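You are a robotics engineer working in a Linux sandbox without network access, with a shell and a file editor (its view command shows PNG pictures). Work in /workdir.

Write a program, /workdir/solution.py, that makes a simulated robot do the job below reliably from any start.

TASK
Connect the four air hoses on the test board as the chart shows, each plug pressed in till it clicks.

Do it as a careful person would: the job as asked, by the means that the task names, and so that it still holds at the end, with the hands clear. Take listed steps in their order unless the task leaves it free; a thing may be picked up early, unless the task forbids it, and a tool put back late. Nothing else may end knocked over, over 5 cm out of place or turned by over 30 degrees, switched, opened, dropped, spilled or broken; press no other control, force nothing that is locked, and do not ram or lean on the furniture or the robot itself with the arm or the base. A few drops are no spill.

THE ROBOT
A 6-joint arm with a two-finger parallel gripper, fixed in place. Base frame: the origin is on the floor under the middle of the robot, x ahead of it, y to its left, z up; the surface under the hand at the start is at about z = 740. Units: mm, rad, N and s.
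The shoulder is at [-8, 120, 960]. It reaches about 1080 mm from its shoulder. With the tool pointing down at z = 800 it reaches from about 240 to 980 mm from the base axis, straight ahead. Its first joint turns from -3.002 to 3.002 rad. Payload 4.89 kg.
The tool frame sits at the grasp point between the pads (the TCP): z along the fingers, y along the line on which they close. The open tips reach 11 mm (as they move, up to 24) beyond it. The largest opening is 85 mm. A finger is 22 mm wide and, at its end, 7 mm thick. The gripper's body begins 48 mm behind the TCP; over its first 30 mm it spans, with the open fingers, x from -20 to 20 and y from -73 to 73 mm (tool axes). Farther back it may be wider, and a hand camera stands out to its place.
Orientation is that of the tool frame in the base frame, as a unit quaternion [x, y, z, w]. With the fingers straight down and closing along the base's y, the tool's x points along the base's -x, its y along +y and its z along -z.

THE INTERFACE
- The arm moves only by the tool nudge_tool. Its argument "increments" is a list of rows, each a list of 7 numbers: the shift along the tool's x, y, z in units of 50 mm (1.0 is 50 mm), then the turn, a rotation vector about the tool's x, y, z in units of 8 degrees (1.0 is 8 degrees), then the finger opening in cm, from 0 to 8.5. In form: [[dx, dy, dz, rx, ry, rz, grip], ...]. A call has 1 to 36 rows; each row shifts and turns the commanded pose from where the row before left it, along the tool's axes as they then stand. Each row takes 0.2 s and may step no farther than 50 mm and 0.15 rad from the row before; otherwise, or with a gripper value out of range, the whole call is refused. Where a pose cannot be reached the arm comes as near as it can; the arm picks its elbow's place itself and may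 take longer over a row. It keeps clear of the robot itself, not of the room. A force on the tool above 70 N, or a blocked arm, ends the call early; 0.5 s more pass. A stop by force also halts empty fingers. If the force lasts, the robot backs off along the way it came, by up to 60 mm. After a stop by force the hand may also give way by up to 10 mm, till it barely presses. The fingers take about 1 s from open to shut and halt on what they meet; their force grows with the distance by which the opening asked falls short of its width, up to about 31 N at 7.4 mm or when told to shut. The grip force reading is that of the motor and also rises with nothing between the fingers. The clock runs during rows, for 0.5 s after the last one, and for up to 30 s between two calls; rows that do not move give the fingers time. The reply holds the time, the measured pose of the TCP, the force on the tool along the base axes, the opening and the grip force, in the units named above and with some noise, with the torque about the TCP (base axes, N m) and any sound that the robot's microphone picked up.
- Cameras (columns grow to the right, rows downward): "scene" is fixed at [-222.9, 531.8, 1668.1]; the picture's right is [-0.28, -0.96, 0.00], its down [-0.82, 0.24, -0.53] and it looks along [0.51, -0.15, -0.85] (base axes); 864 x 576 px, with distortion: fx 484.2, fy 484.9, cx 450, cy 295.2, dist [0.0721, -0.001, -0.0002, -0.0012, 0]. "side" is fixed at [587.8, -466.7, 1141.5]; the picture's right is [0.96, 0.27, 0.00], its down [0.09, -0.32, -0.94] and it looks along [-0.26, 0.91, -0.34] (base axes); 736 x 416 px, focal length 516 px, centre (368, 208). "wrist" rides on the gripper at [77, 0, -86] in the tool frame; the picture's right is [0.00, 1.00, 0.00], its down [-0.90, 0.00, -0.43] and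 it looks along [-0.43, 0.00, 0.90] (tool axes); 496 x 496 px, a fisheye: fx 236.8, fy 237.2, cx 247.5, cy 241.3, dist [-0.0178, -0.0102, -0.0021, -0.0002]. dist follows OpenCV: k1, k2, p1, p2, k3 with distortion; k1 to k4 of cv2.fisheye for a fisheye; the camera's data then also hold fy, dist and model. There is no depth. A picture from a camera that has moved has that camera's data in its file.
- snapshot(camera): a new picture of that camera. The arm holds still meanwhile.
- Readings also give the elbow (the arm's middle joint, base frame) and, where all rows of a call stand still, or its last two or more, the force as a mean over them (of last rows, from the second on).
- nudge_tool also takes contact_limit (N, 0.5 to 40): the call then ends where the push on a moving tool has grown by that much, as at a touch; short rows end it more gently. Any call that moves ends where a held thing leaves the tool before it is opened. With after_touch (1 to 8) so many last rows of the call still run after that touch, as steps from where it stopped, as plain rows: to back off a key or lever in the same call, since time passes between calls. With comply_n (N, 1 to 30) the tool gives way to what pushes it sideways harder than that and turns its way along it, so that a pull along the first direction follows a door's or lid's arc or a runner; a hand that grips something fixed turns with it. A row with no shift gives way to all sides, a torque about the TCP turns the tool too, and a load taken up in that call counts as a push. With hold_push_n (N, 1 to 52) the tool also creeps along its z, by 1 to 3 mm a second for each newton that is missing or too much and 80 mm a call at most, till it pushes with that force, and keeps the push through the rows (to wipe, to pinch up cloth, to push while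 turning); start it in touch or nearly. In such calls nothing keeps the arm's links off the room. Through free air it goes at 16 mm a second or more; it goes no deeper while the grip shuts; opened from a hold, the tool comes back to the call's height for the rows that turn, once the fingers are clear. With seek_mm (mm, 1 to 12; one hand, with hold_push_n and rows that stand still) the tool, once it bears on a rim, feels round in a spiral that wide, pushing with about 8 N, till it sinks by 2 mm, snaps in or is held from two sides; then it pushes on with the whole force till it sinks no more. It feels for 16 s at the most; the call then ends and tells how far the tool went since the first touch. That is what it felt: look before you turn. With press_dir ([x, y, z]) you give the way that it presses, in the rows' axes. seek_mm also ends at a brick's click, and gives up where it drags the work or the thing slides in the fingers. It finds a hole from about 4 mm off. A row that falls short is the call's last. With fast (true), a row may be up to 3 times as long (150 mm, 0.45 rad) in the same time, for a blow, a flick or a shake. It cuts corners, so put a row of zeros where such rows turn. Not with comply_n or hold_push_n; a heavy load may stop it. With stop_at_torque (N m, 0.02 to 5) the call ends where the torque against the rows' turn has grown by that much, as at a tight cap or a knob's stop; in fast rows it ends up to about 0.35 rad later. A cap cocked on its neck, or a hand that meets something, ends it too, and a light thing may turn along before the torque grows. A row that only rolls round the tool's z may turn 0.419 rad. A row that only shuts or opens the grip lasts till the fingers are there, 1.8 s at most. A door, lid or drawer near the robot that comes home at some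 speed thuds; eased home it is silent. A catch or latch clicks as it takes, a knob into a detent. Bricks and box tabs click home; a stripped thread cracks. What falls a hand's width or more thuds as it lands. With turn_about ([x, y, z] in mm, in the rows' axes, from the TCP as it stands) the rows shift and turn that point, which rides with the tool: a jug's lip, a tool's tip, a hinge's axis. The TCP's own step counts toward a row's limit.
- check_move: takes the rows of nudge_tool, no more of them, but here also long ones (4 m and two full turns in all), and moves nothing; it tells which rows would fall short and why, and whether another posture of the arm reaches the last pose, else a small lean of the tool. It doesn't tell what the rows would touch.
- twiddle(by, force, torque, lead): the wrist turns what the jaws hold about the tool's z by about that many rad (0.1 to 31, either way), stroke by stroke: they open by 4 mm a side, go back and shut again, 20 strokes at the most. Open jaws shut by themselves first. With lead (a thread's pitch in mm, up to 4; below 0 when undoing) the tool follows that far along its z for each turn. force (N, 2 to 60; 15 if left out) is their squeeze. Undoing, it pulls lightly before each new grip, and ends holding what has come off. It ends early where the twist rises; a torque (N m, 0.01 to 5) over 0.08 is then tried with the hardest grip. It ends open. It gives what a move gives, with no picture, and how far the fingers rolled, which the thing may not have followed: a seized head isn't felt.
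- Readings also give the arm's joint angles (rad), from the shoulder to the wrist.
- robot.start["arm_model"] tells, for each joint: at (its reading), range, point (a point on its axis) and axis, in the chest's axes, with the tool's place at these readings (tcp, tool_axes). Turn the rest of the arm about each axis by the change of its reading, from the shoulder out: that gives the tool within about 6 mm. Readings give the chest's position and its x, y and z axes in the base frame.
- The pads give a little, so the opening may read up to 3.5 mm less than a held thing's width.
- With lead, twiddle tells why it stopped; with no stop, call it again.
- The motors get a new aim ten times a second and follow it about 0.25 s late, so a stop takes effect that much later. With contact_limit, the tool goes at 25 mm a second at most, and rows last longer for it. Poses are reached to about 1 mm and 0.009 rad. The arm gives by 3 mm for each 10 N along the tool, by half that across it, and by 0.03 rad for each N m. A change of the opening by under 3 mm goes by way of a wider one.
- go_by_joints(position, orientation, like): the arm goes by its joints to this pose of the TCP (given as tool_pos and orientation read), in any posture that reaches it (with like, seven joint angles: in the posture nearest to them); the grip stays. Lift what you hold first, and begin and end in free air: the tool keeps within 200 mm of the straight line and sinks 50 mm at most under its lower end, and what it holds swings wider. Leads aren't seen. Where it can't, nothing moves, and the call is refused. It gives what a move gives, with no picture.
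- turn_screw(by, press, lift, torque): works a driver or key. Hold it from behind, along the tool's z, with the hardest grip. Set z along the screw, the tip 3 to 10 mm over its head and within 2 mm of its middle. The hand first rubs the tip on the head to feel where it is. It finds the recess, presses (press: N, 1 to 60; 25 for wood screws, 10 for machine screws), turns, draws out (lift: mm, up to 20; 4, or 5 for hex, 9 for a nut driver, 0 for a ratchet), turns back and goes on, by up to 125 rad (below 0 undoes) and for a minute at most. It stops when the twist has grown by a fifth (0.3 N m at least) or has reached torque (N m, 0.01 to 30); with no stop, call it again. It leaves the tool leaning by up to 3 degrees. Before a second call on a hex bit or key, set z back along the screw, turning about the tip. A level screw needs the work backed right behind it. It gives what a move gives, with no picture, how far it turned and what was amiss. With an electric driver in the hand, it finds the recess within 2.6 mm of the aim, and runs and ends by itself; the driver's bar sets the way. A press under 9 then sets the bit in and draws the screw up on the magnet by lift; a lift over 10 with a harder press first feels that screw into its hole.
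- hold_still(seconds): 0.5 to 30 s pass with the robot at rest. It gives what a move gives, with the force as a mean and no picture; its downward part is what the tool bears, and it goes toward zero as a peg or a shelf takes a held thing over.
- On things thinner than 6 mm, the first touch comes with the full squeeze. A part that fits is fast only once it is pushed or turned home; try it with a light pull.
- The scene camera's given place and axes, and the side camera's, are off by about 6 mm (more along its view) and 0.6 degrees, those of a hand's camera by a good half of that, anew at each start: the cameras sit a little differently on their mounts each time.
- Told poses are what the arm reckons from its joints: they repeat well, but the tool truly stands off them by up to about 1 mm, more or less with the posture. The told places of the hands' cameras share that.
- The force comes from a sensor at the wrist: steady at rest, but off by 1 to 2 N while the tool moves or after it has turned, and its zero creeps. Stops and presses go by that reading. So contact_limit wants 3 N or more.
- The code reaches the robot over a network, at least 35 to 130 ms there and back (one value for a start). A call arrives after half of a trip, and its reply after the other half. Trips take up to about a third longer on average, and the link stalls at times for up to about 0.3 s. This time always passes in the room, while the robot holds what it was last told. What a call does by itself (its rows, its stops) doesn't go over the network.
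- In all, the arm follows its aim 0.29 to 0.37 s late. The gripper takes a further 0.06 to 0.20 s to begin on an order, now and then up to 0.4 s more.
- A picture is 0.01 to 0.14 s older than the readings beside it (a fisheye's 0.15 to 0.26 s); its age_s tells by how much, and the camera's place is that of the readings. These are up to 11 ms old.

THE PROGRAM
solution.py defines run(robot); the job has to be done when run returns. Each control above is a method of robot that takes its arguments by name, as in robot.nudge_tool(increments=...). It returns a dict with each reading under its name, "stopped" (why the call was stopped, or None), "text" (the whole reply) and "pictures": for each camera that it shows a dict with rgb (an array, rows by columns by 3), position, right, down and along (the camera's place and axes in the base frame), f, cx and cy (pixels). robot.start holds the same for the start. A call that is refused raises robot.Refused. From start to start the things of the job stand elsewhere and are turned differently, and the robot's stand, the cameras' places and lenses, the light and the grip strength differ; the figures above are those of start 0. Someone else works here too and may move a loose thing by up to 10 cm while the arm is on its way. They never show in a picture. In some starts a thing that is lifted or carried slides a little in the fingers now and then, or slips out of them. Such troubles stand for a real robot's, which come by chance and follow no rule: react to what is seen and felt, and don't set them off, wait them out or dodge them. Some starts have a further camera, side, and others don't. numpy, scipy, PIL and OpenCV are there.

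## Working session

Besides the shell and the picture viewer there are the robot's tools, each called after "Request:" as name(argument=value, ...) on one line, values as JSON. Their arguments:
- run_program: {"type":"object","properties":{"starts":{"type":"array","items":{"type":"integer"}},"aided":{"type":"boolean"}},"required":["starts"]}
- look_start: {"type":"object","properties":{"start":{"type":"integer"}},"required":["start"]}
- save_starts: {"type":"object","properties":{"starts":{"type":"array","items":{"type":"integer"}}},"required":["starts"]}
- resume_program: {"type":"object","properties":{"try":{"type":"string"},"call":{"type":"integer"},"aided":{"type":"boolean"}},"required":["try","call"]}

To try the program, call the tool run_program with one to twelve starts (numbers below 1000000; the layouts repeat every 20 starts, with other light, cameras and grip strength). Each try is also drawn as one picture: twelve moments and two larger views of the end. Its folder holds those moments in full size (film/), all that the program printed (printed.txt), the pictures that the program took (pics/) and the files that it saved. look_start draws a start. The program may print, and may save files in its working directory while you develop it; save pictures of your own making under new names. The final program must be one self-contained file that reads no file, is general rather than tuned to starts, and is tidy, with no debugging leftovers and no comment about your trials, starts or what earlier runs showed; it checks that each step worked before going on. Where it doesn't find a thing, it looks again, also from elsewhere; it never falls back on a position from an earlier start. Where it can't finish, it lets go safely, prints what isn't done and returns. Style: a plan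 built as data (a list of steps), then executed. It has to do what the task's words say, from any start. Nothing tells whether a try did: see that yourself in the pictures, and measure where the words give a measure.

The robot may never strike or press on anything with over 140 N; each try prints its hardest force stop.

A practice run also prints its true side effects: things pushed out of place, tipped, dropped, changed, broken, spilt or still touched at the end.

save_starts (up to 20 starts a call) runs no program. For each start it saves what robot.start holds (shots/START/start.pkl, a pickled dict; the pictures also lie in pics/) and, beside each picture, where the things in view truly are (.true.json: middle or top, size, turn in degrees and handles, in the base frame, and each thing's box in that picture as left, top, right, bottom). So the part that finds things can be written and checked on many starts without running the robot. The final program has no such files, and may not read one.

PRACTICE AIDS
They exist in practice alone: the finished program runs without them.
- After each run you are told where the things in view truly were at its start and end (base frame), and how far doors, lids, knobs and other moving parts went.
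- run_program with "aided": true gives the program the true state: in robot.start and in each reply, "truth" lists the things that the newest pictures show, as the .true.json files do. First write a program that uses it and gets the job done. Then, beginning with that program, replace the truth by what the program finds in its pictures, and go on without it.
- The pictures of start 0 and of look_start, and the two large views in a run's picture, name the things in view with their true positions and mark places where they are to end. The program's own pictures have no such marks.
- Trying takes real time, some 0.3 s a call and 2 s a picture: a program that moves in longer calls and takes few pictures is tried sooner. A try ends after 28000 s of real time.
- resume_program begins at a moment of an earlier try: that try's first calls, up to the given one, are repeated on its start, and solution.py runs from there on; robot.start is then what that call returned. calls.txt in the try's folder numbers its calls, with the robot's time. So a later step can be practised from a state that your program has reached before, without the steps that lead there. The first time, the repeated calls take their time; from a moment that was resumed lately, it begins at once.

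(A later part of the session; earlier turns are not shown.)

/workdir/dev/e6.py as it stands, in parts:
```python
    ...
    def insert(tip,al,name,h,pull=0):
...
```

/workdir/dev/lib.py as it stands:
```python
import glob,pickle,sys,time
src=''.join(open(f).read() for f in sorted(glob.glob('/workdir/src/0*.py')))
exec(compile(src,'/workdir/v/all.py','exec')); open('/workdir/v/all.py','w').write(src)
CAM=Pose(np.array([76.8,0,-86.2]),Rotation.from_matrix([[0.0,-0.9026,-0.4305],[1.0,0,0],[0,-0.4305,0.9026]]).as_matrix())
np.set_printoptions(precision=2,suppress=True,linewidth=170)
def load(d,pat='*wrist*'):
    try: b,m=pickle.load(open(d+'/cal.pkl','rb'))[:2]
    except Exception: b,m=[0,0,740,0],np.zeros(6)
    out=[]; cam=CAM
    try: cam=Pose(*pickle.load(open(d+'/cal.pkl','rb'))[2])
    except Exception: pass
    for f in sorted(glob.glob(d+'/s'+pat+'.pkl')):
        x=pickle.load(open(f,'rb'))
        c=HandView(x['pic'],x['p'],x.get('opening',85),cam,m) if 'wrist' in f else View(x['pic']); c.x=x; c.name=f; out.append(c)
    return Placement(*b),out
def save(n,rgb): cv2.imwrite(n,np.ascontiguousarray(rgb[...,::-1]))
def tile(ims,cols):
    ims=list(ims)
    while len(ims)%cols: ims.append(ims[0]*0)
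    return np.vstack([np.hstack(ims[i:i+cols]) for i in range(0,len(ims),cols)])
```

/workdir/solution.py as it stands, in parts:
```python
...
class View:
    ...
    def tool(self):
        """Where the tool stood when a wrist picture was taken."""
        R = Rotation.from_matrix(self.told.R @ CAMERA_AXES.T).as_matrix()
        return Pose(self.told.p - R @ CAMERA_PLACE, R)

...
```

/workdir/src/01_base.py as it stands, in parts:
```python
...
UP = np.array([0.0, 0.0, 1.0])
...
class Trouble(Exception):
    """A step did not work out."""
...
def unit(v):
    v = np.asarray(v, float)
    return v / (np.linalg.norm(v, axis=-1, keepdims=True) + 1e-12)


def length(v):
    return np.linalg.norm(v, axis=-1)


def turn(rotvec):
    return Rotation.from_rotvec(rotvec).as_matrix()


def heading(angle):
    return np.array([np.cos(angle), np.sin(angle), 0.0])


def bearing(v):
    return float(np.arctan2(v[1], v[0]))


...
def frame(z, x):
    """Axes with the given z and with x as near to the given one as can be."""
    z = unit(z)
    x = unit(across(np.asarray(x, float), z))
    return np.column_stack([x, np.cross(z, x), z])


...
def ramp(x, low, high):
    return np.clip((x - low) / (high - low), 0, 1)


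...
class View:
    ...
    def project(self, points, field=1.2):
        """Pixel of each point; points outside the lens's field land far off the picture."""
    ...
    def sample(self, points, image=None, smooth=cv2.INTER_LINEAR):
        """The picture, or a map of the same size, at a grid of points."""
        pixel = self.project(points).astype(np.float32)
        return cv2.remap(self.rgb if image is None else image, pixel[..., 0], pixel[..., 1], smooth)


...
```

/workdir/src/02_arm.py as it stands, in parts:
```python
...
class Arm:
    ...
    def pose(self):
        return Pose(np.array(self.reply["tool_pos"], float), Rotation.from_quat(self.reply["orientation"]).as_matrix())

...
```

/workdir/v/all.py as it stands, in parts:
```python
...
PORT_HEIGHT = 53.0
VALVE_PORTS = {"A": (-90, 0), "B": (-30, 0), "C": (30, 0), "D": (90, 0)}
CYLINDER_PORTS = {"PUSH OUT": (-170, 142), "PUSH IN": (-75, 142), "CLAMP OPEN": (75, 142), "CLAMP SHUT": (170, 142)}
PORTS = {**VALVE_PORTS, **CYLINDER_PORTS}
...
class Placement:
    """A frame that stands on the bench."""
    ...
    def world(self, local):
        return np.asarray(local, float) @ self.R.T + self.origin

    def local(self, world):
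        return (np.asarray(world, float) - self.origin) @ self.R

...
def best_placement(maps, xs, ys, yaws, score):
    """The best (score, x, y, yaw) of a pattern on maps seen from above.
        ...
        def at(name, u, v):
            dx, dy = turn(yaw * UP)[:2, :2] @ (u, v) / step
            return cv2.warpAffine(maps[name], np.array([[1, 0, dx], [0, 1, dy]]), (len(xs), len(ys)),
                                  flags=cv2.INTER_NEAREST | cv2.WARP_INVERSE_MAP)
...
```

```bash
cd /workdir && cat > src/04_chart.py <<'E'
# ---------------------------------------------------------------- colours and the chart

COLOURS = ("red", "green", "blue", "yellow")
CHART_SLOPE = np.radians(61)
CHART_HALF_WIDTH, CHART_HALF_DEPTH, CHART_HEIGHT = 210.0, 96.5, 265.0
CHART_DOTS = {"A": (-87, 75), "B": (-29, 75), "C": (29, 75), "D": (87, 75), "PUSH OUT": (-163, 197),
              "PUSH IN": (-72, 197), "CLAMP OPEN": (72, 197), "CLAMP SHUT": (163, 197)}


def white_of(view, board):
    """The colour cast of the camera, from the bare plate between the valves and the cylinders."""
    u, v = np.meshgrid(np.arange(-150.0, 150, 3), np.arange(45.0, 80, 3))
    white = np.median(view.sample(board.world(np.stack([u, v, u * 0 + 10], -1))).reshape(-1, 3), 0)
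    return (white / white.mean()).astype(np.float32)


def tints(rgb, white):
    """For each hose colour, how surely each pixel has it. Brass counts as yellow."""
    r, g, b = np.moveaxis(rgb.astype(np.float32) / white, -1, 0)
    top = np.maximum(np.maximum(r, g), b) + 6
    return dict(red=ramp((r - np.maximum(g, b)) / top, 0.28, 0.5),
                green=ramp((g - np.maximum(r, b)) / top, 0.07, 0.25),
                blue=ramp((b - (r + g) / 2) / top, 0.12, 0.38),
                yellow=ramp((np.minimum(r, g) - b) / top, 0.26, 0.48))


def chart_dot(port):
    side, up = CHART_DOTS[port]
    return np.array([side, up * np.cos(CHART_SLOPE) - CHART_HALF_DEPTH, up * np.sin(CHART_SLOPE)])


def read_chart(view, board, white, step=3.0):
    """Where the chart stands, and for each colour the (cylinder port, valve port) that it joins."""
    tint = tints(view.rgb, white)
    rgb = view.rgb.astype(np.float32) / white
    vivid = ramp(np.ptp(rgb, axis=2) / (rgb.max(2) + 6), 0.35, 0.6)
    us, vs = np.arange(-480, 480, step), np.arange(130, 640, step)
    u, v = np.meshgrid(us, vs)
    maps = {}
    for port in CHART_DOTS:
        flat = view.sample(board.world(np.stack([u, v, u * 0 + chart_dot(port)[2]], -1)), vivid)
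        maps[port] = cv2.GaussianBlur(flat, (0, 0), 4 / step) - cv2.GaussianBlur(flat, (0, 0), 16 / step)
    _, u, v, yaw = best_placement(maps, us, vs, np.radians(np.arange(-40, 41, 1.0)),
                                  lambda at: sum(at(port, *chart_dot(port)[:2]) for port in CHART_DOTS))
    chart = Placement(*board.world([u, v, 0]), board.values[3] + yaw)
    ports = {}
    for row in (CYLINDER_PORTS, VALVE_PORTS):
        dots = chart.world([[chart_dot(port) for port in row]])
        seen = np.array([view.sample(dots, tint[colour])[0] for colour in COLOURS])
        if seen.max(1).min() < 0.7 or len(set(seen.argmax(1))) < len(COLOURS):
            raise Trouble("the chart cannot be read")
        for colour, index in zip(COLOURS, seen.argmax(1)):
            ports[colour] = ports.get(colour, ()) + (list(row)[index],)
    return chart, ports


E
cat > src/05_room.py <<'E'
# ---------------------------------------------------------------- what is in the way

Plug = namedtuple("Plug", "centre nose")
Solid = namedtuple("Solid", "planes tints")


def block(frame_, u0, u1, v0, v1, top, tints_=(), slope=np.pi / 2):
    """A solid that stands on the bench; its front may slope. Each plane is (normal, offset)."""
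    normals = np.array([[-1, 0, 0], [1, 0, 0], [0, -np.sin(slope), np.cos(slope)], [0, 1, 0], [0, 0, 1]]) @ frame_.R.T
    offsets = np.array([-u0, u1, -v0 * np.sin(slope), v1, top]) + normals @ frame_.origin
    return Solid(np.column_stack([normals, offsets]).astype(np.float32), tints_)


def board_solids(board):
    solids = [block(board, -200, 200, -48, 180, 10), block(board, -125, 125, -27, 22, 33),
              block(board, -147, -125, -12, 8, 30, ("yellow", "blue"))]
    solids += [block(board, u - 22, u + 22, -35, 15, PORT_HEIGHT) for u, _ in VALVE_PORTS.values()]
    solids += [block(board, u - 13, u + 13, 124, 160, PORT_HEIGHT, ("blue" if u < 0 else "red",))
               for u, _ in CYLINDER_PORTS.values()]
    for side, colour in ((-1, "blue"), (1, "red")):
        solids += [block(board, side * 122 - 48, side * 122 + 48, 128, 156, 45, (colour,)),
                   block(board, side * 42 - 21, side * 42 + 21, 135, 149, 38, ("yellow",))]
    return solids


def plug_solid(plug, bench_z):
    """A loose plug as an obstacle."""
    reach = length(plug.nose[:2])
    return block(Placement(*plug.centre[:2], bench_z, bearing(plug.nose)), -7 - 14 * reach, 7 + 20 * reach, -8, 8,
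                 plug.centre[2] - bench_z + 7 + 14 * abs(plug.nose[2]))


def pad_tip(opening):
    """How far the finger tips reach beyond the TCP."""
    return 24.3 - 13.3 * (opening / 85) ** 2.4


def pad_points(opening):
    """Points on the edges of the two finger pads, in the tool frame."""
    tip = pad_tip(opening)
    outline = [(x, z) for x in (-11, 11) for z in (tip, tip - 8, tip - 17, tip - 27, tip - 37)] + [(-4, tip), (4, tip)]
    return np.array([(x, side * y, z) for x, z in outline for side in (-1, 1) for y in (opening / 2, opening / 2 + 7)])


def hand_spheres(opening):
    """Spheres (x, y, z, radius) that fill the hand behind the pads, with its camera, in the tool frame."""
    half, back = opening / 2, pad_tip(opening) - 24.3
    finger = [(x, half + y, z + back, radius) for y, z, radius, xs in
              ((11, -17, 9, (-5, 5)), (17, -27, 10, (-5, 5)), (2, -32, 10, (-9, 9))) for x in xs]
    knuckle = np.array([54 + 0.2 * half, -64 + 0.1 * half])
    finger += [(x, *knuckle, 11) for x in (-9, 9)] + [(x, *(knuckle + (half + 17, -27 + back)) / 2, 10) for x in (-6, 6)]
    finger += [(0, 16, -62, 21), (0, 34, -76, 21), (82, 6, -98, 13), (88, 6, -92, 9), (90, 6, -107, 13),
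               (-45, 10, -90, 13), (-45, 10, -110, 13)]
    body = [(0, 0, z, 39) for z in (-105, -130, -155, -180, -205)] + [(50, 0, -112, 12), (68, 0, -108, 14)]
    return np.array([(x, side * y, z, radius) for x, y, z, radius in finger for side in (-1, 1)] + body, float)


class Room:
    """What stands on the bench: for keeping the arm clear, and for knowing what a picture cannot show."""

    def __init__(self, board, chart, kin):
        self.board, self.chart, self.kin = board, chart, kin
        self.fixed = board_solids(board)
        self.seated = {}
        self.loose = {}

    @property
    def solids(self):
        chart = block(self.chart, -CHART_HALF_WIDTH, CHART_HALF_WIDTH, -CHART_HALF_DEPTH, CHART_HALF_DEPTH,
                      CHART_HEIGHT, COLOURS, CHART_SLOPE)
        return [chart] + self.fixed + [block(self.board, u - 8, u + 8, v - 8, v + 8, PORT_HEIGHT + 37, (colour, "yellow"))
                                       for (u, v), colour in ((PORTS[port], c) for port, c in self.seated.items())]

    def gap(self, points, extra=()):
        """How far each point is from the bench and from all that stands on it."""
        points = np.asarray(points, np.float32)
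        gap = points[..., 2] - self.board.origin[2]
        for solid in self.solids + list(extra):
            beyond = points @ solid.planes[:, :3].T - solid.planes[:, 3]
            gap = np.minimum(gap, length(np.maximum(beyond, 0)) + np.minimum(beyond.max(-1), 0))
        return gap

    def support(self, point):
        """The height of what is under a point."""
        heights = self.board.origin[2] + np.arange(0.5, 100)
        column = np.column_stack([np.tile(point[:2], (len(heights), 1)), heights])
        return heights[min(np.sum(self.gap(column) < 0), len(heights) - 1)] - 0.5

    def depths(self, eye, rays, grow=2.0):
        """For each solid, how far along each ray it is met; infinite where it isn't."""
        for solid in self.solids:
            pace = rays @ solid.planes[:, :3].T
            with np.errstate(divide="ignore", invalid="ignore"):
                reach = (solid.planes[:, 3] + grow - solid.planes[:, :3] @ eye).astype(np.float32) / pace
                floor = np.where(rays[..., 2] < 0, (self.board.origin[2] - eye[2]) / rays[..., 2], np.inf)
            enter = np.maximum(np.where(pace < 0, reach, 0).max(-1), 0)
            leave = np.minimum(np.where(pace >= 0, reach, np.inf).min(-1), floor)
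            yield solid, np.where(enter < leave, enter, np.inf)


E
cat > src/06_plugs.py <<'E'
# ---------------------------------------------------------------- seeing plugs

BODY_HALF, BODY_FLAT, NOSE_TIP = 13.0, 7.0, 26.5
PLUG_PARTS = np.array([(0, BODY_HALF, 7.6), (19.75, 6.75, 3.5), (-17, 4, 5.4), (-26, 5, 2.0)])


class Sight:
    """What a hand view shows of each colour, and where it shows nothing of use."""

    def __init__(self, view, white, room):
        self.view, self.rays, self.tint = view, view.rays(), tints(view.rgb, white)
        self.clear = self.rays @ view.R[:, 2] > np.cos(1.05)
        spheres = np.vstack([hand_spheres(view.opening), np.insert(pad_points(view.opening), 3, 4.0, axis=1)])
        self.hand = np.zeros_like(self.clear)
        for centre, radius in zip(spheres[:, :3] @ view.tool.R.T + view.tool.p - view.p, spheres[:, 3]):
            if length(centre) > 45:
                self.hand |= self.rays @ unit(centre).astype(np.float32) > np.cos(radius / length(centre))
        self.depth = np.full(self.clear.shape, np.inf)
        self.decoy = {colour: np.zeros_like(self.clear) for colour in COLOURS}
        for solid, depth in room.depths(view.p, self.rays):
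            self.depth = np.minimum(self.depth, depth)
            for colour in solid.tints:
                self.decoy[colour] |= np.isfinite(depth)

    def girth(self, colour):
        """For each pixel, how many pixels it lies inside a patch of this colour."""
        patch = (self.tint[colour] > 0.5) & self.clear & ~self.decoy[colour]
        return cv2.distanceTransform(patch.astype(np.uint8), cv2.DIST_L2, 5)


class Glimpse:
    """The pixels of a sight that lie around a place, to be compared with a plug there."""

    def __init__(self, sight, colour, place, radius=38.0, held=False):
        self.eye, self.colour = sight.view.p, colour
        distance = length(place - self.eye)
        near = (sight.rays @ unit(place - self.eye).astype(np.float32) > np.cos(radius / distance)) & sight.clear
        if not held:
            near &= ~sight.hand & (sight.depth > distance - 20)
        self.pixel = distance / sight.view.focal[0]
        self.rays = sight.rays[near].astype(float)
        self.seen = np.array([sight.tint[colour][near], sight.tint["yellow"][near]])
        self.trust = np.array([~sight.decoy[colour][near], ~sight.decoy["yellow"][near] * (0.8 * (colour != "yellow"))])

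    def outside(self, plug):
        """How far each ray passes outside of the body, nose, cap and tail; and its slant to the plug's axis."""
        eye = self.eye - plug.centre
        cos = self.rays @ plug.nose
        sin = np.sqrt(1.0001 - cos * cos)
        side = np.abs(self.rays @ np.cross(plug.nose, eye)) / sin
        along = (eye @ plug.nose - cos * (self.rays @ eye)) / sin
        middle, half, radius = PLUG_PARTS.T[:, :, None]
        bulge = np.sqrt(np.maximum(radius ** 2 - side ** 2, 0)) * np.abs(cos)
        return np.maximum(side - radius, np.abs(along - middle * sin) - half * sin - bulge), cos

    def expect(self, plug, blur=0.0):
        """How much of each pixel the plug's colour and its brass would fill."""
        outside, cos = self.outside(plug)
        body, nose, cap, tail = ramp(-outside / (1.5 * self.pixel + blur), -0.5, 0.5)
        toward = cos < 0
        brass = np.where(toward, np.maximum(nose, cap * (1 - body)), np.maximum(nose * (1 - body), cap * (1 - tail)))
        whole = np.maximum.reduce([body, nose, cap, tail])
        return np.array([whole if self.colour == "yellow" else whole - brass, brass])

    def misfit(self, plug, blur=0.0):
        return ((self.expect(plug, blur) - self.seen) * self.trust).ravel()

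    def evidence(self, plug):
        """(seen, visible) areas in mm2 of the body's colour, the nose's brass and colour beside the body."""
        (body, nose, cap, tail), _ = self.outside(plug)
        rest = np.minimum.reduce([nose, cap, tail])
        brass = self.trust[int(self.colour != "yellow")] > 0
        zones = [((body < -0.7) & (rest > 0) & (self.trust[0] > 0), self.seen[0]),
                 ((nose < -0.5) & (body > 0) & brass, self.seen[1]),
                 ((body > 2) & (body < 6) & (rest > 2) & (self.trust[0] > 0), self.seen[0])]
        return np.array([(seen[zone].sum(), zone.sum()) for zone, seen in zones]) * self.pixel ** 2


def fit_plug(glimpses, plug, rest_z=None):
    """The pose near the given one that suits the glimpses best; rest_z is the height at which it would lie."""
    for blur in (3.0, 0.0):
        start, axes = plug, frame(plug.nose, UP + 0.01)

        def moved(x):
            return Plug(start.centre + x[:3], unit(start.nose + axes[:, :2] @ x[3:] / 20))

        def residuals(x):
            trial = moved(x)
            lying = [] if rest_z is None else [0.15 * (trial.centre[2] - rest_z), 3.0 * trial.nose[2]]
            return np.concatenate([glimpse.misfit(trial, blur) for glimpse in glimpses] + [lying, 0.02 * x])

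        plug = moved(least_squares(residuals, np.zeros(5), method="lm", diff_step=None, xtol=1e-3, ftol=1e-4, max_nfev=120).x)
    return plug


def likeness(glimpses, plug):
    """From 0 to 1: whether the glimpses show a plug in this pose."""
    seen, visible = sum(glimpse.evidence(plug) for glimpse in glimpses).T
    body, nose, beside = seen / np.maximum(visible, [120, 20, 100])
    return float(ramp(body, 0.5, 0.9) * ramp(nose, 0.1, 0.5) * ramp(-beside, -0.5, -0.15))


def plug_spots(sights, colour, room, count):
    """Places where the sights agree on a patch of this colour that is about as thick as a plug."""
    girths = [sight.girth(colour) for sight in sights]
    bench_z = room.board.origin[2]
    heights = bench_z + np.arange(BODY_FLAT, 72, 2.5)
    columns = []
    for sight, girth in zip(sights, girths):
        peaks = (girth > 1.9) & (girth >= ndimage.maximum_filter(girth, 5)) & (sight.rays[..., 2] < -0.3)
        rays = sight.rays[peaks]
        columns.append(sight.view.p + rays[:, None] * ((heights - sight.view.p[2]) / rays[:, 2:])[..., None])
    points = np.concatenate(columns)
    if not len(points):
        return []
    votes, voters = 0, 0.3
    for sight, girth in zip(sights, girths):
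        view, distance = sight.view, length(points - sight.view.p)
        usable = view.sample(points, (sight.clear & ~sight.hand & ~sight.decoy[colour]).astype(np.float32)) > 0.5
        usable &= view.sample(points, np.minimum(sight.depth, 9e3).astype(np.float32)) > distance - 20
        radius = view.sample(points, girth) * distance / view.focal[0]
        votes, voters = votes + usable * ramp(radius, 2.5, 6.5) * ramp(-radius, -13, -10), voters + usable
    gap = room.gap(points)
    u, v, _ = np.moveaxis(room.board.local(points), -1, 0)
    score = votes / voters - 0.01 * np.abs(gap - BODY_FLAT) - (gap < 3) - (np.abs(u) > 640) - (np.abs(v - 50) > 350)
    best, spots = score.argmax(1), []
    for row in np.argsort(-score.max(1)):
        point = points[row, best[row]]
        if score[row].max() > 0.3 and len(spots) < count and all(length(point - spot) > 14 for spot in spots):
            spots.append(point)
    return spots


def plug_at(sights, colour, spot, room):
    """(likeness, plug) for the best plug pose around a spot."""
    glimpses = [Glimpse(sight, colour, spot) for sight in sights]
    glimpses = sorted((g for g in glimpses if len(g.rays) * g.pixel ** 2 > 1200), key=lambda g: g.pixel)[:4]
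    if not glimpses:
        return 0.0, None
    noses = [heading(a) for a in np.arange(20) * np.pi / 10]
    noses += [unit(heading(a) + z * UP) for a in np.arange(8) * np.pi / 4 for z in (-1.2, 0.8)]
    trials = sorted((Plug(spot + shift * nose, nose) for nose in noses for shift in (-5, 5)),
                    key=lambda plug: sum(np.sum(g.misfit(plug, 3.0) ** 2) for g in glimpses[:2]))
    first = trials[0]
    second = next(plug for plug in trials if plug.nose @ first.nose < 0.3)
    fits = [fit_plug(glimpses, plug, room.support(spot) + BODY_FLAT) for plug in (first, second)]
    plug = min(fits, key=lambda plug: sum(np.sum(g.misfit(plug) ** 2) for g in glimpses))
    return likeness(glimpses, plug), plug


def find_plugs(sights, colour, room, count=6):
    """(likeness, plug) of the loose plugs of this colour that the sights show, the surest first."""
    found = []
    for spot in plug_spots(sights, colour, room, count):
        if all(length(spot - plug.centre) > 20 for _, plug in found):
            score, plug = plug_at(sights, colour, spot, room)
            if score > 0.3 and all(length(plug.centre - other.centre) > 12 for _, other in found):
                found.append((score, plug))
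    return sorted(found, key=lambda entry: -entry[0])


E
cat > v/t.py <<'E'
exec(open('dev/lib.py').read())
for d in sorted(glob.glob('runs/007*')):
    b,vs=load(d); white=white_of(vs[0],b)
    t=time.time(); chart,ports=read_chart(vs[4],b,white); 
    tr=[t for v in vs for t in v.x['truth'] if t['name']=='hose chart'][0]
    print(d[5:],white,chart.values[:2]-tr['centre'][:2],round(np.degrees(chart.values[3])-tr['yaw'],1),{k:v[0][-4:]+'-'+v[1] for k,v in ports.items()},'%.1f'%(time.time()-t))
E
python v/t.py
```

```text
007_start1 [1.04 1.01 0.95] [ 1.14 -0.6 ] -0.0 {'red': 'SHUT-C', 'green': 'OPEN-D', 'blue': 'H IN-A', 'yellow': ' OUT-B'} 0.1
007_start12 [1.04 1.   0.96] [0.71 3.31] 1.0 {'red': 'SHUT-C', 'green': 'OPEN-D', 'blue': 'H IN-A', 'yellow': ' OUT-B'} 0.1
007_start14 [1.02 1.01 0.97] [-0.44 -0.07] -0.0 {'red': 'SHUT-C', 'green': 'OPEN-D', 'blue': 'H IN-A', 'yellow': ' OUT-B'} 0.1
007_start16 [0.99 1.01 1.  ] [-0.3   0.24] -0.0 {'red': 'SHUT-C', 'green': 'OPEN-D', 'blue': 'H IN-A', 'yellow': ' OUT-B'} 0.1
007_start19 [1.04 0.99 0.97] [ 0.58 -0.24] -0.0 {'red': 'SHUT-C', 'green': 'OPEN-D', 'blue': 'H IN-A', 'yellow': ' OUT-B'} 0.1
007_start3 [1.01 0.98 1.  ] [2.54 1.72] -0.0 {'red': 'SHUT-C', 'green': 'OPEN-D', 'blue': 'H IN-A', 'yellow': ' OUT-B'} 0.1
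007_start5 [1.13 0.99 0.88] [ 0.83 -1.71] -0.0 {'red': 'SHUT-C', 'green': 'OPEN-D', 'blue': 'H IN-A', 'yellow': ' OUT-B'} 0.1
007_start6 [1.04 1.   0.96] [-0.44 -0.29] -0.0 {'red': 'SHUT-C', 'green': 'OPEN-D', 'blue': 'H IN-A', 'yellow': ' OUT-B'} 0.1
007_start8 [0.98 1.01 1.01] [ 0.29 -0.89] -0.0 {'red': 'SHUT-C', 'green': 'OPEN-D', 'blue': 'H IN-A', 'yellow': ' OUT-B'} 0.1
007_start9 [1.09 1.01 0.9 ] [-1.87 -0.48] -0.0 {'red': 'SHUT-C', 'green': 'OPEN-D', 'blue': 'H IN-A', 'yellow': ' OUT-B'} 0.1
```

```bash
cd /workdir && cat > dev/tp.py <<'E'
exec(open('dev/lib.py').read())
def truth_plugs(vs):
    T={}
    for v in vs:
        for t in v.x['truth'] or []:
            if 'plug' in t['name'] and t['name'].split()[0] in COLOURS:
                n=turn(UP*np.radians(t['yaw']))@[0,-1,0]
                T[t['name'],tuple(t['centre'])]=(t['name'].split()[0],Plug(np.array(t['centre'])-3*n,n),t['tilt'])
    return list(T.values())
sel=eval(sys.argv[1])
for d in sorted(glob.glob('runs/007*'))[int(sys.argv[2]):int(sys.argv[3])]:
    b,vs=load(d); white=white_of(vs[0],b); chart,ports=read_chart(vs[4],b,white); room=Room(b,chart,None)
    T=truth_plugs(vs); t=time.time()
    S={i:Sight(vs[i],white,room) for i in set(sum(sel.values(),[]))}; t1=time.time()-t
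    print(d[5:],'%.1f'%t1)
    for c in COLOURS:
        t=time.time(); f=find_plugs([S[i] for i in sel[c]],c,room); s=''
        for sc,p in f:
            _,q,tilt=min((x for x in T if x[0]==c),key=lambda x:length(x[1].centre-p.centre))
            e=p.centre-q.centre
            s+=' | %.2f ax%5.1f lat%5.1f z%5.1f yaw%4.0f pit%3.0f'%(sc,e@q.nose,e@np.cross(UP,q.nose),e[2],np.degrees(np.arctan2(np.cross(q.nose,p.nose)[2],q.nose@p.nose)),np.degrees(np.arcsin(p.nose[2])))+('' if tilt==90 else ' T%d'%tilt)
        print('  %-6s %.1fs'%(c,time.time()-t),s)
E
python dev/tp.py "dict(red=[10,11],yellow=[10,11],green=[8,9],blue=[8,9])" 0 10
```

```text
007_start1 2.0
  red    0.9s  | 1.00 ax  0.3 lat -0.0 z -1.0 yaw   0 pit  1 | 0.91 ax  0.5 lat  0.2 z -0.6 yaw   0 pit  0
  green  0.5s  | 1.00 ax  0.7 lat  0.6 z  0.8 yaw   1 pit  1 | 1.00 ax  0.7 lat -0.3 z -0.0 yaw   0 pit  1
  blue   1.1s  | 1.00 ax  0.0 lat  0.4 z -0.8 yaw  -1 pit -2 | 1.00 ax  0.1 lat -0.0 z -0.7 yaw   0 pit -2
  yellow 0.5s  | 0.95 ax -0.1 lat  0.1 z  0.7 yaw  -1 pit  1 | 0.86 ax  0.0 lat  0.0 z  0.3 yaw   3 pit -3
007_start12 1.9
  red    0.8s  | 0.87 ax -0.6 lat  0.5 z -1.0 yaw   1 pit -1 | 0.86 ax -0.2 lat  0.2 z -1.0 yaw   0 pit  1
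  green  0.3s  | 1.00 ax -0.0 lat  1.4 z  0.1 yaw  -1 pit -1 | 0.94 ax  0.0 lat  0.9 z -0.2 yaw  -1 pit  0
  blue   0.6s  | 1.00 ax -0.7 lat  0.9 z -0.3 yaw  -0 pit  2 | 1.00 ax -0.2 lat  0.4 z  0.3 yaw  -0 pit  1
  yellow 0.4s  | 1.00 ax -1.4 lat  0.4 z -0.5 yaw  -3 pit  7 | 1.00 ax -1.7 lat  0.5 z -1.1 yaw  -1 pit  3
007_start14 1.8
  red    0.9s  | 1.00 ax -0.2 lat -0.3 z -0.6 yaw  -0 pit -4 T88 | 1.00 ax  0.3 lat -0.5 z -1.8 yaw  -2 pit -5
  green  0.4s  | 1.00 ax  0.6 lat  0.0 z -0.0 yaw  -0 pit -1 | 0.93 ax  0.1 lat -0.3 z  0.1 yaw  -2 pit -1
  blue   1.6s  | 1.00 ax  0.2 lat  0.8 z -0.7 yaw  -1 pit  0 | 0.93 ax  0.8 lat  0.1 z  0.3 yaw  -0 pit  1
  yellow 0.5s  | 0.98 ax  0.5 lat -0.0 z  0.7 yaw  -0 pit -0 | 0.98 ax -0.2 lat -0.6 z  0.6 yaw   0 pit -1
007_start16 1.8
  red    0.7s  | 1.00 ax  0.4 lat  0.1 z -0.9 yaw  -0 pit -1 | 1.00 ax  0.3 lat -0.8 z -1.6 yaw  -3 pit -7
  green  0.2s  | 1.00 ax  0.2 lat -1.3 z -0.8 yaw  -2 pit -2 | 1.00 ax  0.1 lat -2.6 z -1.0 yaw  -3 pit -2
  blue   1.0s  | 1.00 ax  0.5 lat -0.1 z -0.2 yaw  -0 pit  1 | 1.00 ax  0.1 lat  1.6 z -1.7 yaw   3 pit -3
  yellow 0.5s  | 1.00 ax  0.8 lat -0.3 z  0.6 yaw   0 pit -1 | 1.00 ax  0.1 lat -0.0 z  0.5 yaw   1 pit -0
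007_start19 1.9
  red    0.7s  | 0.84 ax  0.2 lat  0.3 z -0.3 yaw   1 pit -1 | 0.71 ax  0.3 lat -0.3 z -1.2 yaw   0 pit -2
  green  0.6s  | 1.00 ax  0.6 lat -0.0 z -0.0 yaw  -0 pit  1 | 1.00 ax  0.3 lat  0.1 z -0.2 yaw   0 pit  1
  blue   1.1s  | 1.00 ax  1.1 lat -0.0 z -0.2 yaw  -0 pit  1 | 1.00 ax  0.5 lat  0.5 z -0.8 yaw  -0 pit  2
  yellow 0.4s  | 1.00 ax -0.9 lat  0.3 z  0.3 yaw  -1 pit  2 T89 | 1.00 ax -1.5 lat  2.0 z -1.7 yaw  -7 pit  7
007_start3 1.9
  red    0.9s  | 1.00 ax -1.0 lat -0.6 z -1.5 yaw   0 pit -0 | 0.94 ax -0.2 lat -0.7 z -0.9 yaw   0 pit  0
  green  0.4s  | 1.00 ax  0.5 lat  1.6 z  0.9 yaw  -1 pit  0 | 0.93 ax -0.4 lat -0.5 z -0.2 yaw  -5 pit -3
  blue   0.8s  | 1.00 ax -0.3 lat  0.4 z -0.1 yaw  -0 pit  2
  yellow 0.6s  | 0.93 ax -0.6 lat -0.8 z  0.8 yaw  -0 pit  1 | 0.90 ax -0.6 lat -0.6 z  0.4 yaw  -1 pit  1
007_start5 1.9
  red    0.7s  | 1.00 ax -0.3 lat -0.2 z -1.1 yaw   0 pit -3 | 1.00 ax -0.3 lat  0.3 z -1.0 yaw  -1 pit -3
  green  0.5s  | 1.00 ax  0.7 lat -0.1 z -0.2 yaw  -1 pit -1 | 1.00 ax  0.9 lat -0.2 z  0.3 yaw  -0 pit  1
  blue   0.6s  | 1.00 ax  0.8 lat -0.3 z -1.1 yaw  -0 pit -1 | 1.00 ax  0.9 lat -0.9 z -0.6 yaw   0 pit -2
  yellow 0.7s  | 1.00 ax -0.2 lat  0.1 z -0.0 yaw   1 pit -1 | 1.00 ax  0.4 lat  0.0 z  0.6 yaw  -0 pit  0
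007_start6 1.9
  red    0.8s  | 1.00 ax  0.4 lat -0.5 z -1.0 yaw   0 pit -2 | 1.00 ax  0.1 lat  0.1 z -1.0 yaw  -0 pit -2
  green  0.6s  | 1.00 ax  1.0 lat -0.2 z  1.1 yaw  -0 pit  1 | 1.00 ax  0.4 lat  0.4 z  0.8 yaw  -0 pit  1
  blue   1.7s  | 1.00 ax  0.2 lat  0.1 z -0.4 yaw   0 pit -2 | 1.00 ax  0.8 lat  0.1 z -0.5 yaw  -0 pit -2
  yellow 0.4s  | 1.00 ax -0.5 lat -0.6 z -0.3 yaw  -2 pit  8 | 1.00 ax -1.9 lat -0.1 z -1.5 yaw   0 pit  5
007_start8 1.9
  red    0.6s  | 1.00 ax  0.4 lat -0.1 z -0.7 yaw  -0 pit -0 | 1.00 ax  0.2 lat -0.1 z -0.8 yaw  -0 pit -1
  green  0.4s  | 1.00 ax -0.2 lat -0.4 z -0.2 yaw   0 pit -0 | 1.00 ax -0.5 lat -0.3 z -1.2 yaw   0 pit  0
  blue   0.5s  | 1.00 ax  0.6 lat  0.1 z -0.4 yaw  -0 pit -3 | 1.00 ax -0.3 lat  0.2 z  0.0 yaw   1 pit -4
  yellow 0.4s  | 1.00 ax -0.2 lat -0.5 z  0.7 yaw  -2 pit  2 | 1.00 ax -0.6 lat -0.6 z  0.9 yaw  -0 pit  1
007_start9 1.9
  red    0.4s  | 1.00 ax  1.3 lat -0.1 z -1.1 yaw   1 pit  1 | 1.00 ax  1.2 lat -0.4 z -1.3 yaw  -1 pit -1
  green  0.5s  | 1.00 ax  1.2 lat -0.1 z  0.2 yaw  -0 pit -0 | 1.00 ax  1.0 lat -0.3 z  1.0 yaw   0 pit  1
  blue   0.7s  | 1.00 ax  0.7 lat -0.1 z -0.6 yaw   0 pit -2 | 1.00 ax  1.2 lat  0.0 z  0.5 yaw  -1 pit -1
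  yellow 0.6s  | 1.00 ax  0.8 lat -0.4 z  0.6 yaw   0 pit  0 | 0.87 ax  0.1 lat -0.7 z  0.9 yaw   1 pit -1
```

```bash
cd /workdir && cat >> dev/lib.py <<'E'
def truth_plugs(vs):
    T={}
    for v in vs:
        for t in v.x['truth'] or []:
            if 'plug' in t['name'] and t['name'].split()[0] in COLOURS:
                n=turn(UP*np.radians(t['yaw']))@[0,-1,0]
                T[t['name'],tuple(t['centre'])]=(t['name'].split()[0],Plug(np.array(t['centre'])-3*n,n),t['tilt'])
    return list(T.values())
def crop(s,c,place,plug=None,half=45,Z=3):
    v=s.view; x,y=v.project(place).round().astype(int)
    def cut(im): 
        im=np.pad(im,((half,half),(half,half),(0,0)))[max(y,0):max(y,0)+2*half,max(x,0):max(x,0)+2*half]
        return cv2.resize(np.ascontiguousarray(im),(2*half*Z,2*half*Z),interpolation=cv2.INTER_CUBIC)
    a=cut(v.rgb); m=cut((np.dstack([s.tint['yellow'],s.tint[c],(s.hand|s.decoy[c])*0.6])*255).astype(np.uint8))
    if plug is not None:
        for im in (a,m):
            for mid,h,r in PLUG_PARTS[:3]:
                side=unit(np.cross(plug.nose,plug.centre-v.p))
                P=[plug.centre+plug.nose*(mid+i*h)+j*r*side for i,j in ((-1,-1),(-1,1),(1,1),(1,-1))]
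                cv2.polylines(im,[np.int32(((v.project(np.array(P))-(x-half,y-half)+.5)*Z-.5)*16)],True,(255,0,255),1,cv2.LINE_AA,4)
    return np.vstack([a,m])
E
cat > v/t.py <<'E'
exec(open('dev/lib.py').read())
ims=[]
for st,c,idx in ((3,'blue',(8,9)),(16,'green',(8,9)),(19,'yellow',(10,11)),(6,'yellow',(10,11)),(19,'red',(10,11)),(16,'red',(10,11))):
    b,vs=load(f'runs/007_start{st}'); white=white_of(vs[0],b); chart,ports=read_chart(vs[4],b,white); room=Room(b,chart,None)
    S=[Sight(vs[i],white,room) for i in idx]; f=find_plugs(S,c,room)
    T=[t[1] for t in truth_plugs(vs) if t[0]==c]
    q=min(T,key=lambda q:-length(q.centre-f[0][1].centre))
    p=f[1][1] if len(f)>1 else plug_at(S,c,q.centre,room)[1]
    print(plug_at(S,c,q.centre,room)[0])
    ims+=[crop(s,c,q.centre,p) for s in S]
save('v/a.png',tile(ims,6))
E
python v/t.py
```

```text
0.3693100616523733
1.0
1.0
1.0
0.7288510181051652
1.0
```

View /workdir/v/a.png

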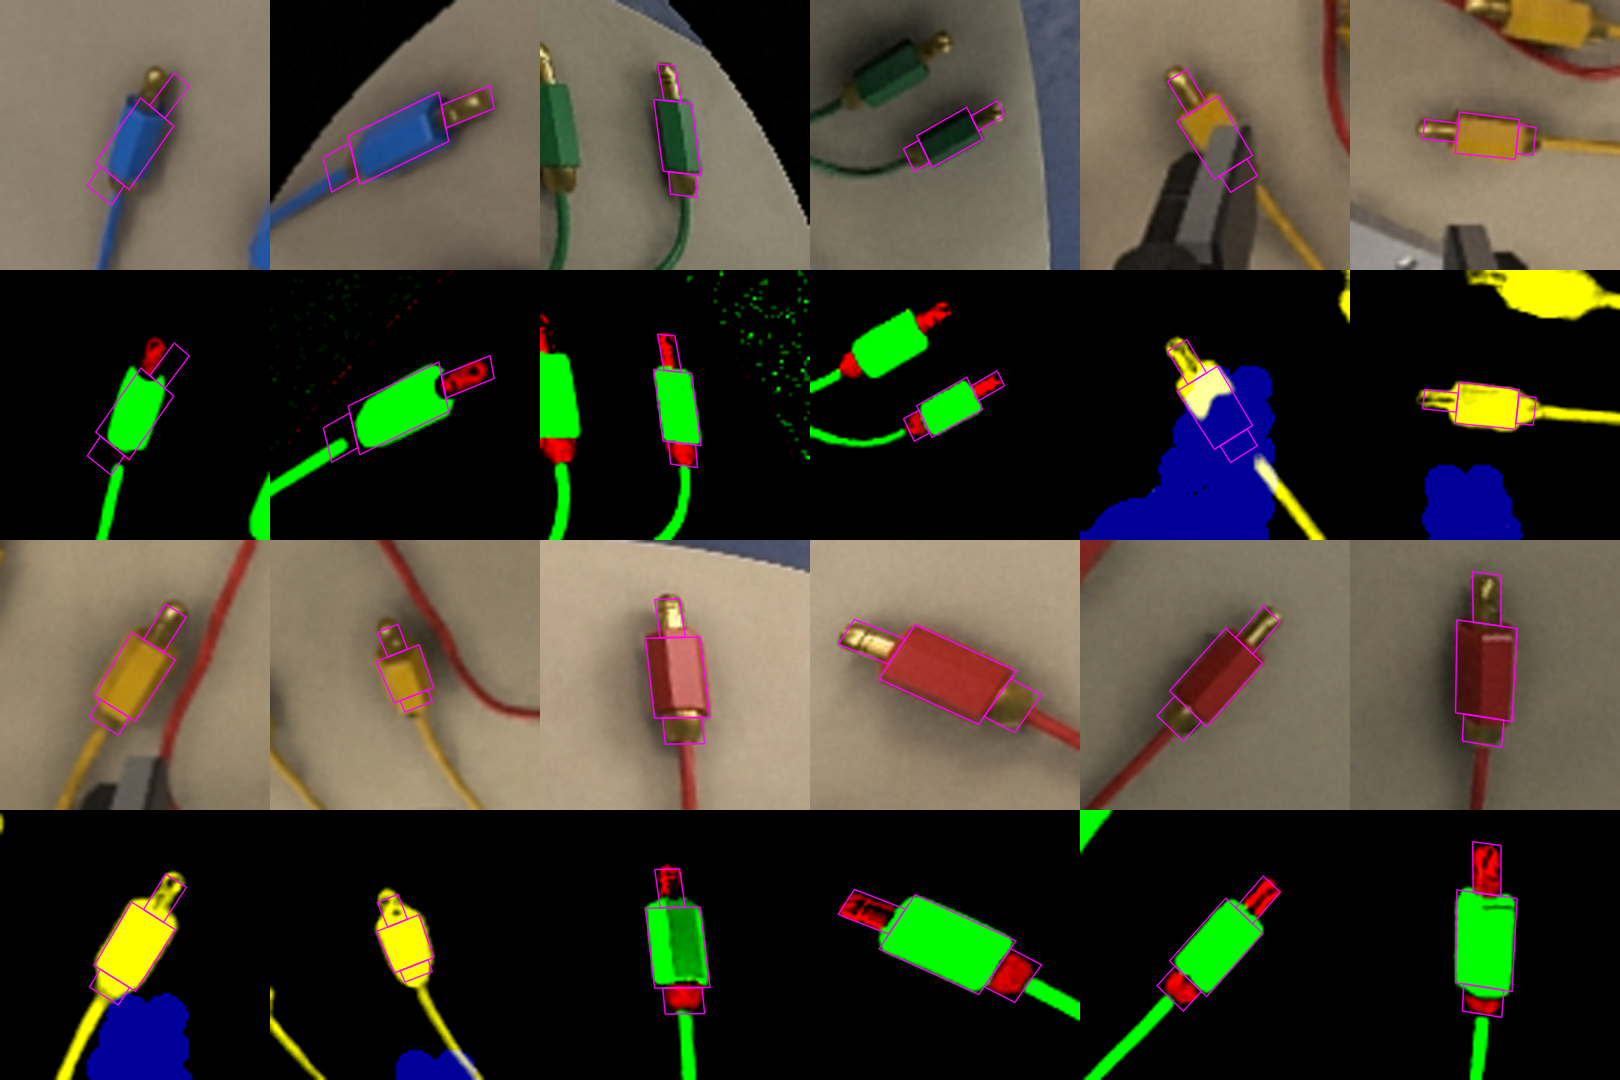

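```bash
cd /workdir && python dev/tp.py "dict(red=[0,1,2,6,7],yellow=[0,1,2,6,7],green=[0,1,2,6,7],blue=[0,1,2,6,7])" 0 10 | awk '{print substr($0,1,150)}'
```

```text
007_start1 2.4
  red    0.8s  | 0.57 ax  0.9 lat  0.2 z  0.3 yaw  -1 pit  0 | 0.39 ax  0.9 lat  0.5 z  0.3 yaw   0 pit  0
  green  0.5s  | 0.71 ax  0.1 lat -0.1 z -1.0 yaw  -0 pit -3 | 0.67 ax  0.4 lat -0.5 z -1.0 yaw  -0 pit -1
  blue   0.5s  | 0.31 ax  0.4 lat  0.1 z -1.1 yaw  -0 pit -0
  yellow 0.4s 
007_start12 2.4
  red    0.7s  | 0.38 ax -1.5 lat  0.2 z -1.9 yaw 164 pit 42
  green  0.7s  | 0.41 ax  0.2 lat  1.2 z -1.6 yaw   1 pit -2
  blue   1.1s 
  yellow 0.4s  | 0.86 ax -0.7 lat  0.2 z -1.3 yaw  -0 pit  1 | 0.81 ax -0.4 lat  0.5 z -0.5 yaw  -1 pit -0
007_start14 2.4
  red    0.7s 
  green  0.6s  | 0.60 ax  0.2 lat  0.2 z -1.5 yaw   0 pit -2 | 0.60 ax  0.3 lat  0.4 z -1.4 yaw   1 pit -3
  blue   0.8s  | 0.55 ax  0.5 lat  0.1 z  0.6 yaw  -0 pit -0
  yellow 0.4s  | 0.77 ax  0.3 lat  0.0 z -0.9 yaw  -1 pit -1 | 0.76 ax -0.5 lat -0.4 z -0.5 yaw  -0 pit  0
007_start16 2.3
  red    0.6s  | 0.60 ax  0.6 lat  0.0 z -0.3 yaw  -0 pit -0 | 0.42 ax  0.2 lat  0.1 z -1.3 yaw  -1 pit -5
  green  0.7s  | 0.77 ax  0.9 lat -0.3 z -0.9 yaw  -0 pit -1 | 0.66 ax  0.6 lat -0.8 z -0.9 yaw  -1 pit -1
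  blue   0.5s  | 0.44 ax  1.1 lat -0.9 z  1.2 yaw  -3 pit  5 | 0.37 ax  1.0 lat  0.0 z  0.5 yaw  -2 pit  4
  yellow 0.5s  | 0.62 ax  1.1 lat  0.1 z -1.4 yaw  -0 pit -4 | 0.58 ax  0.1 lat  0.3 z -1.4 yaw   0 pit -1
007_start19 2.3
  red    0.4s  | 0.37 ax  0.7 lat  0.1 z -1.9 yaw  -1 pit -4
  green  0.5s  | 0.76 ax  0.5 lat  0.1 z -1.2 yaw  -0 pit -2 | 0.69 ax  0.4 lat  0.2 z -0.7 yaw  -0 pit -1
  blue   0.5s  | 0.58 ax  0.9 lat -0.0 z  1.2 yaw  -1 pit  5 | 0.36 ax  1.2 lat -0.7 z  0.7 yaw  -2 pit  4
  yellow 0.3s  | 0.98 ax -0.0 lat -0.2 z -0.7 yaw   1 pit  1 | 0.94 ax  0.0 lat  0.1 z -0.6 yaw   1 pit  1 T89
007_start3 2.3
  red    0.9s 
  green  0.7s  | 0.31 ax -0.1 lat -0.3 z -1.8 yaw  -2 pit -4
  blue   0.7s  | 0.40 ax -0.5 lat  0.7 z -0.6 yaw  -0 pit -2 | 0.31 ax -0.5 lat  0.3 z -0.4 yaw  -0 pit -1
  yellow 0.6s 
007_start5 2.3
  red    0.8s  | 0.65 ax -0.1 lat  0.4 z -0.5 yaw  -1 pit -1 | 0.57 ax -0.2 lat -0.3 z -0.5 yaw  -1 pit -1
  green  0.6s  | 1.00 ax  0.6 lat  0.1 z -0.7 yaw  -0 pit -0 | 1.00 ax  0.8 lat  0.4 z -0.3 yaw  -0 pit  1
  blue   0.5s  | 0.38 ax  0.7 lat -1.0 z  0.8 yaw  -1 pit  4 | 0.38 ax  0.9 lat  0.0 z  0.8 yaw  -0 pit  4
  yellow 0.4s  | 1.00 ax  0.2 lat  0.1 z -1.2 yaw  -0 pit -1 | 1.00 ax -0.3 lat  0.1 z -0.8 yaw   0 pit  0
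007_start6 2.4
  red    0.5s  | 0.43 ax  1.9 lat -0.9 z -6.5 yaw  -2 pit -8
  green  0.6s  | 0.66 ax  0.3 lat  0.6 z -1.1 yaw   0 pit -1 | 0.56 ax  0.8 lat -0.0 z -1.0 yaw   0 pit -1
  blue   0.6s 
  yellow 0.4s  | 0.86 ax  0.0 lat  0.1 z  0.4 yaw  -1 pit-10 | 0.84 ax -0.2 lat -0.5 z -1.1 yaw  -0 pit -4
007_start8 2.2
  red    0.6s  | 0.38 ax  0.7 lat  0.3 z  1.0 yaw   0 pit  2 | 0.34 ax  0.7 lat  0.3 z  0.6 yaw   0 pit  2
  green  0.6s  | 0.66 ax  0.5 lat -0.2 z  0.2 yaw   0 pit  0 | 0.62 ax  0.4 lat -0.4 z -0.4 yaw   0 pit -0
  blue   0.8s 
  yellow 0.3s  | 0.98 ax -0.3 lat -0.1 z  0.1 yaw  -0 pit  1 | 0.97 ax  0.1 lat -0.0 z -0.4 yaw  -0 pit  1
007_start9 2.3
  red    0.6s  | 0.56 ax  1.3 lat  1.0 z  0.8 yaw   0 pit  1 | 0.45 ax  1.2 lat  0.3 z  0.5 yaw   0 pit -0
  green  0.6s  | 0.82 ax  1.3 lat -0.3 z -0.3 yaw   0 pit -1 | 0.73 ax  1.1 lat  0.5 z -0.3 yaw   0 pit -1
  blue   0.7s  | 0.89 ax  1.1 lat  0.5 z  0.0 yaw  -0 pit -1 | 0.50 ax  1.1 lat  0.3 z  0.7 yaw   1 pit  1
  yellow 0.6s  | 0.58 ax  0.8 lat -0.3 z -1.4 yaw   0 pit -3 | 0.37 ax  1.7 lat -0.5 z -1.8 yaw  -1 pit -5
```

```bash
cd /workdir && cat > v/t.py <<'E'
exec(open('dev/lib.py').read())
for d in sorted(glob.glob('runs/007*')):
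    b,vs=load(d); white=white_of(vs[0],b); chart,ports=read_chart(vs[4],b,white); room=Room(b,chart,None)
    T=truth_plugs(vs); s=d[9:]
    for idx in ((2,6),(8,10)):
        out={k:[] for k in ('table','shadow','nose','cap','ybody')}
        for i in idx:
            v=vs[i]; r,g,bl=np.moveaxis(v.rgb/white,-1,0); Y=((np.minimum(r,g)-bl)/(np.maximum(np.maximum(r,g),bl)+6)).astype(np.float32)
            for c,p,_ in T:
                if length(p.centre-v.p)>390: continue
                side=np.cross(UP,p.nose); f=lambda s,t=0: v.sample((p.centre+np.array(s)[:,None]*p.nose+t*side)[None],Y).mean()
                out['table'].append(f([40,42,44])); out['shadow'].append(f([-5,0,5],11)); out['nose'].append(f([18,20,22,24])); out['cap'].append(f([-16,-18]))
                if c=='yellow': out['ybody'].append(f([-5,0,5]))
        s+=' | '+' '.join('%s %.2f/%.2f'%(k,np.median(x),(np.max if k in('table','shadow') else np.min)(x)) for k,x in out.items())
    print(s)
E
python v/t.py
```

```text
start1 | table 0.14/0.15 shadow 0.14/0.18 nose 0.35/0.23 cap 0.44/0.40 ybody 0.47/0.45 | table 0.15/0.16 shadow 0.15/0.21 nose 0.39/0.29 cap 0.43/0.27 ybody 0.55/0.53
start12 | table 0.14/0.15 shadow 0.14/0.20 nose 0.33/0.25 cap 0.44/0.16 ybody 0.63/0.63 | table 0.14/0.16 shadow 0.15/0.20 nose 0.38/0.33 cap 0.45/-0.14 ybody 0.66/0.65
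start14 | table 0.13/0.13 shadow 0.14/0.15 nose 0.29/0.27 cap 0.43/0.35 ybody 0.56/0.53 | table 0.13/0.15 shadow 0.14/0.15 nose 0.32/0.28 cap 0.42/0.09 ybody 0.63/0.61
start16 | table 0.14/0.15 shadow 0.13/0.17 nose 0.32/0.31 cap 0.44/0.40 ybody 0.49/0.45 | table 0.14/0.14 shadow 0.14/0.19 nose 0.38/0.34 cap 0.45/0.37 ybody 0.61/0.61
start19 | table 0.13/0.15 shadow 0.14/0.16 nose 0.33/0.23 cap 0.42/0.33 ybody 0.66/0.64 | table 0.14/0.16 shadow 0.14/0.16 nose 0.36/0.31 cap 0.43/0.10 ybody 0.46/0.24
start3 | table 0.13/0.13 shadow 0.14/0.15 nose 0.34/0.24 cap 0.42/0.15 ybody 0.45/0.43 | table 0.13/0.14 shadow 0.14/0.18 nose 0.40/0.29 cap 0.36/-0.64 ybody 0.52/0.51
start5 | table 0.14/0.16 shadow 0.15/0.17 nose 0.37/0.32 cap 0.45/0.36 ybody 0.66/0.65 | table 0.14/0.16 shadow 0.15/0.18 nose 0.38/0.31 cap 0.45/0.44 ybody 0.67/0.67
start6 | table 0.14/0.15 shadow 0.14/0.17 nose 0.30/0.29 cap 0.44/0.32 ybody 0.59/0.57 | table 0.14/0.15 shadow 0.14/0.15 nose 0.37/0.33 cap 0.45/0.43 ybody 0.65/0.64
start8 | table 0.14/0.15 shadow 0.13/0.17 nose 0.37/0.33 cap 0.41/0.31 ybody 0.64/0.63 | table 0.14/0.15 shadow 0.14/0.18 nose 0.40/0.33 cap 0.41/0.28 ybody 0.65/0.65
start9 | table 0.15/0.16 shadow 0.15/0.24 nose 0.37/0.24 cap 0.44/0.35 ybody 0.54/0.50 | table 0.15/0.16 shadow 0.15/0.17 nose 0.37/0.26 cap 0.46/0.34 ybody 0.53/0.52
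```

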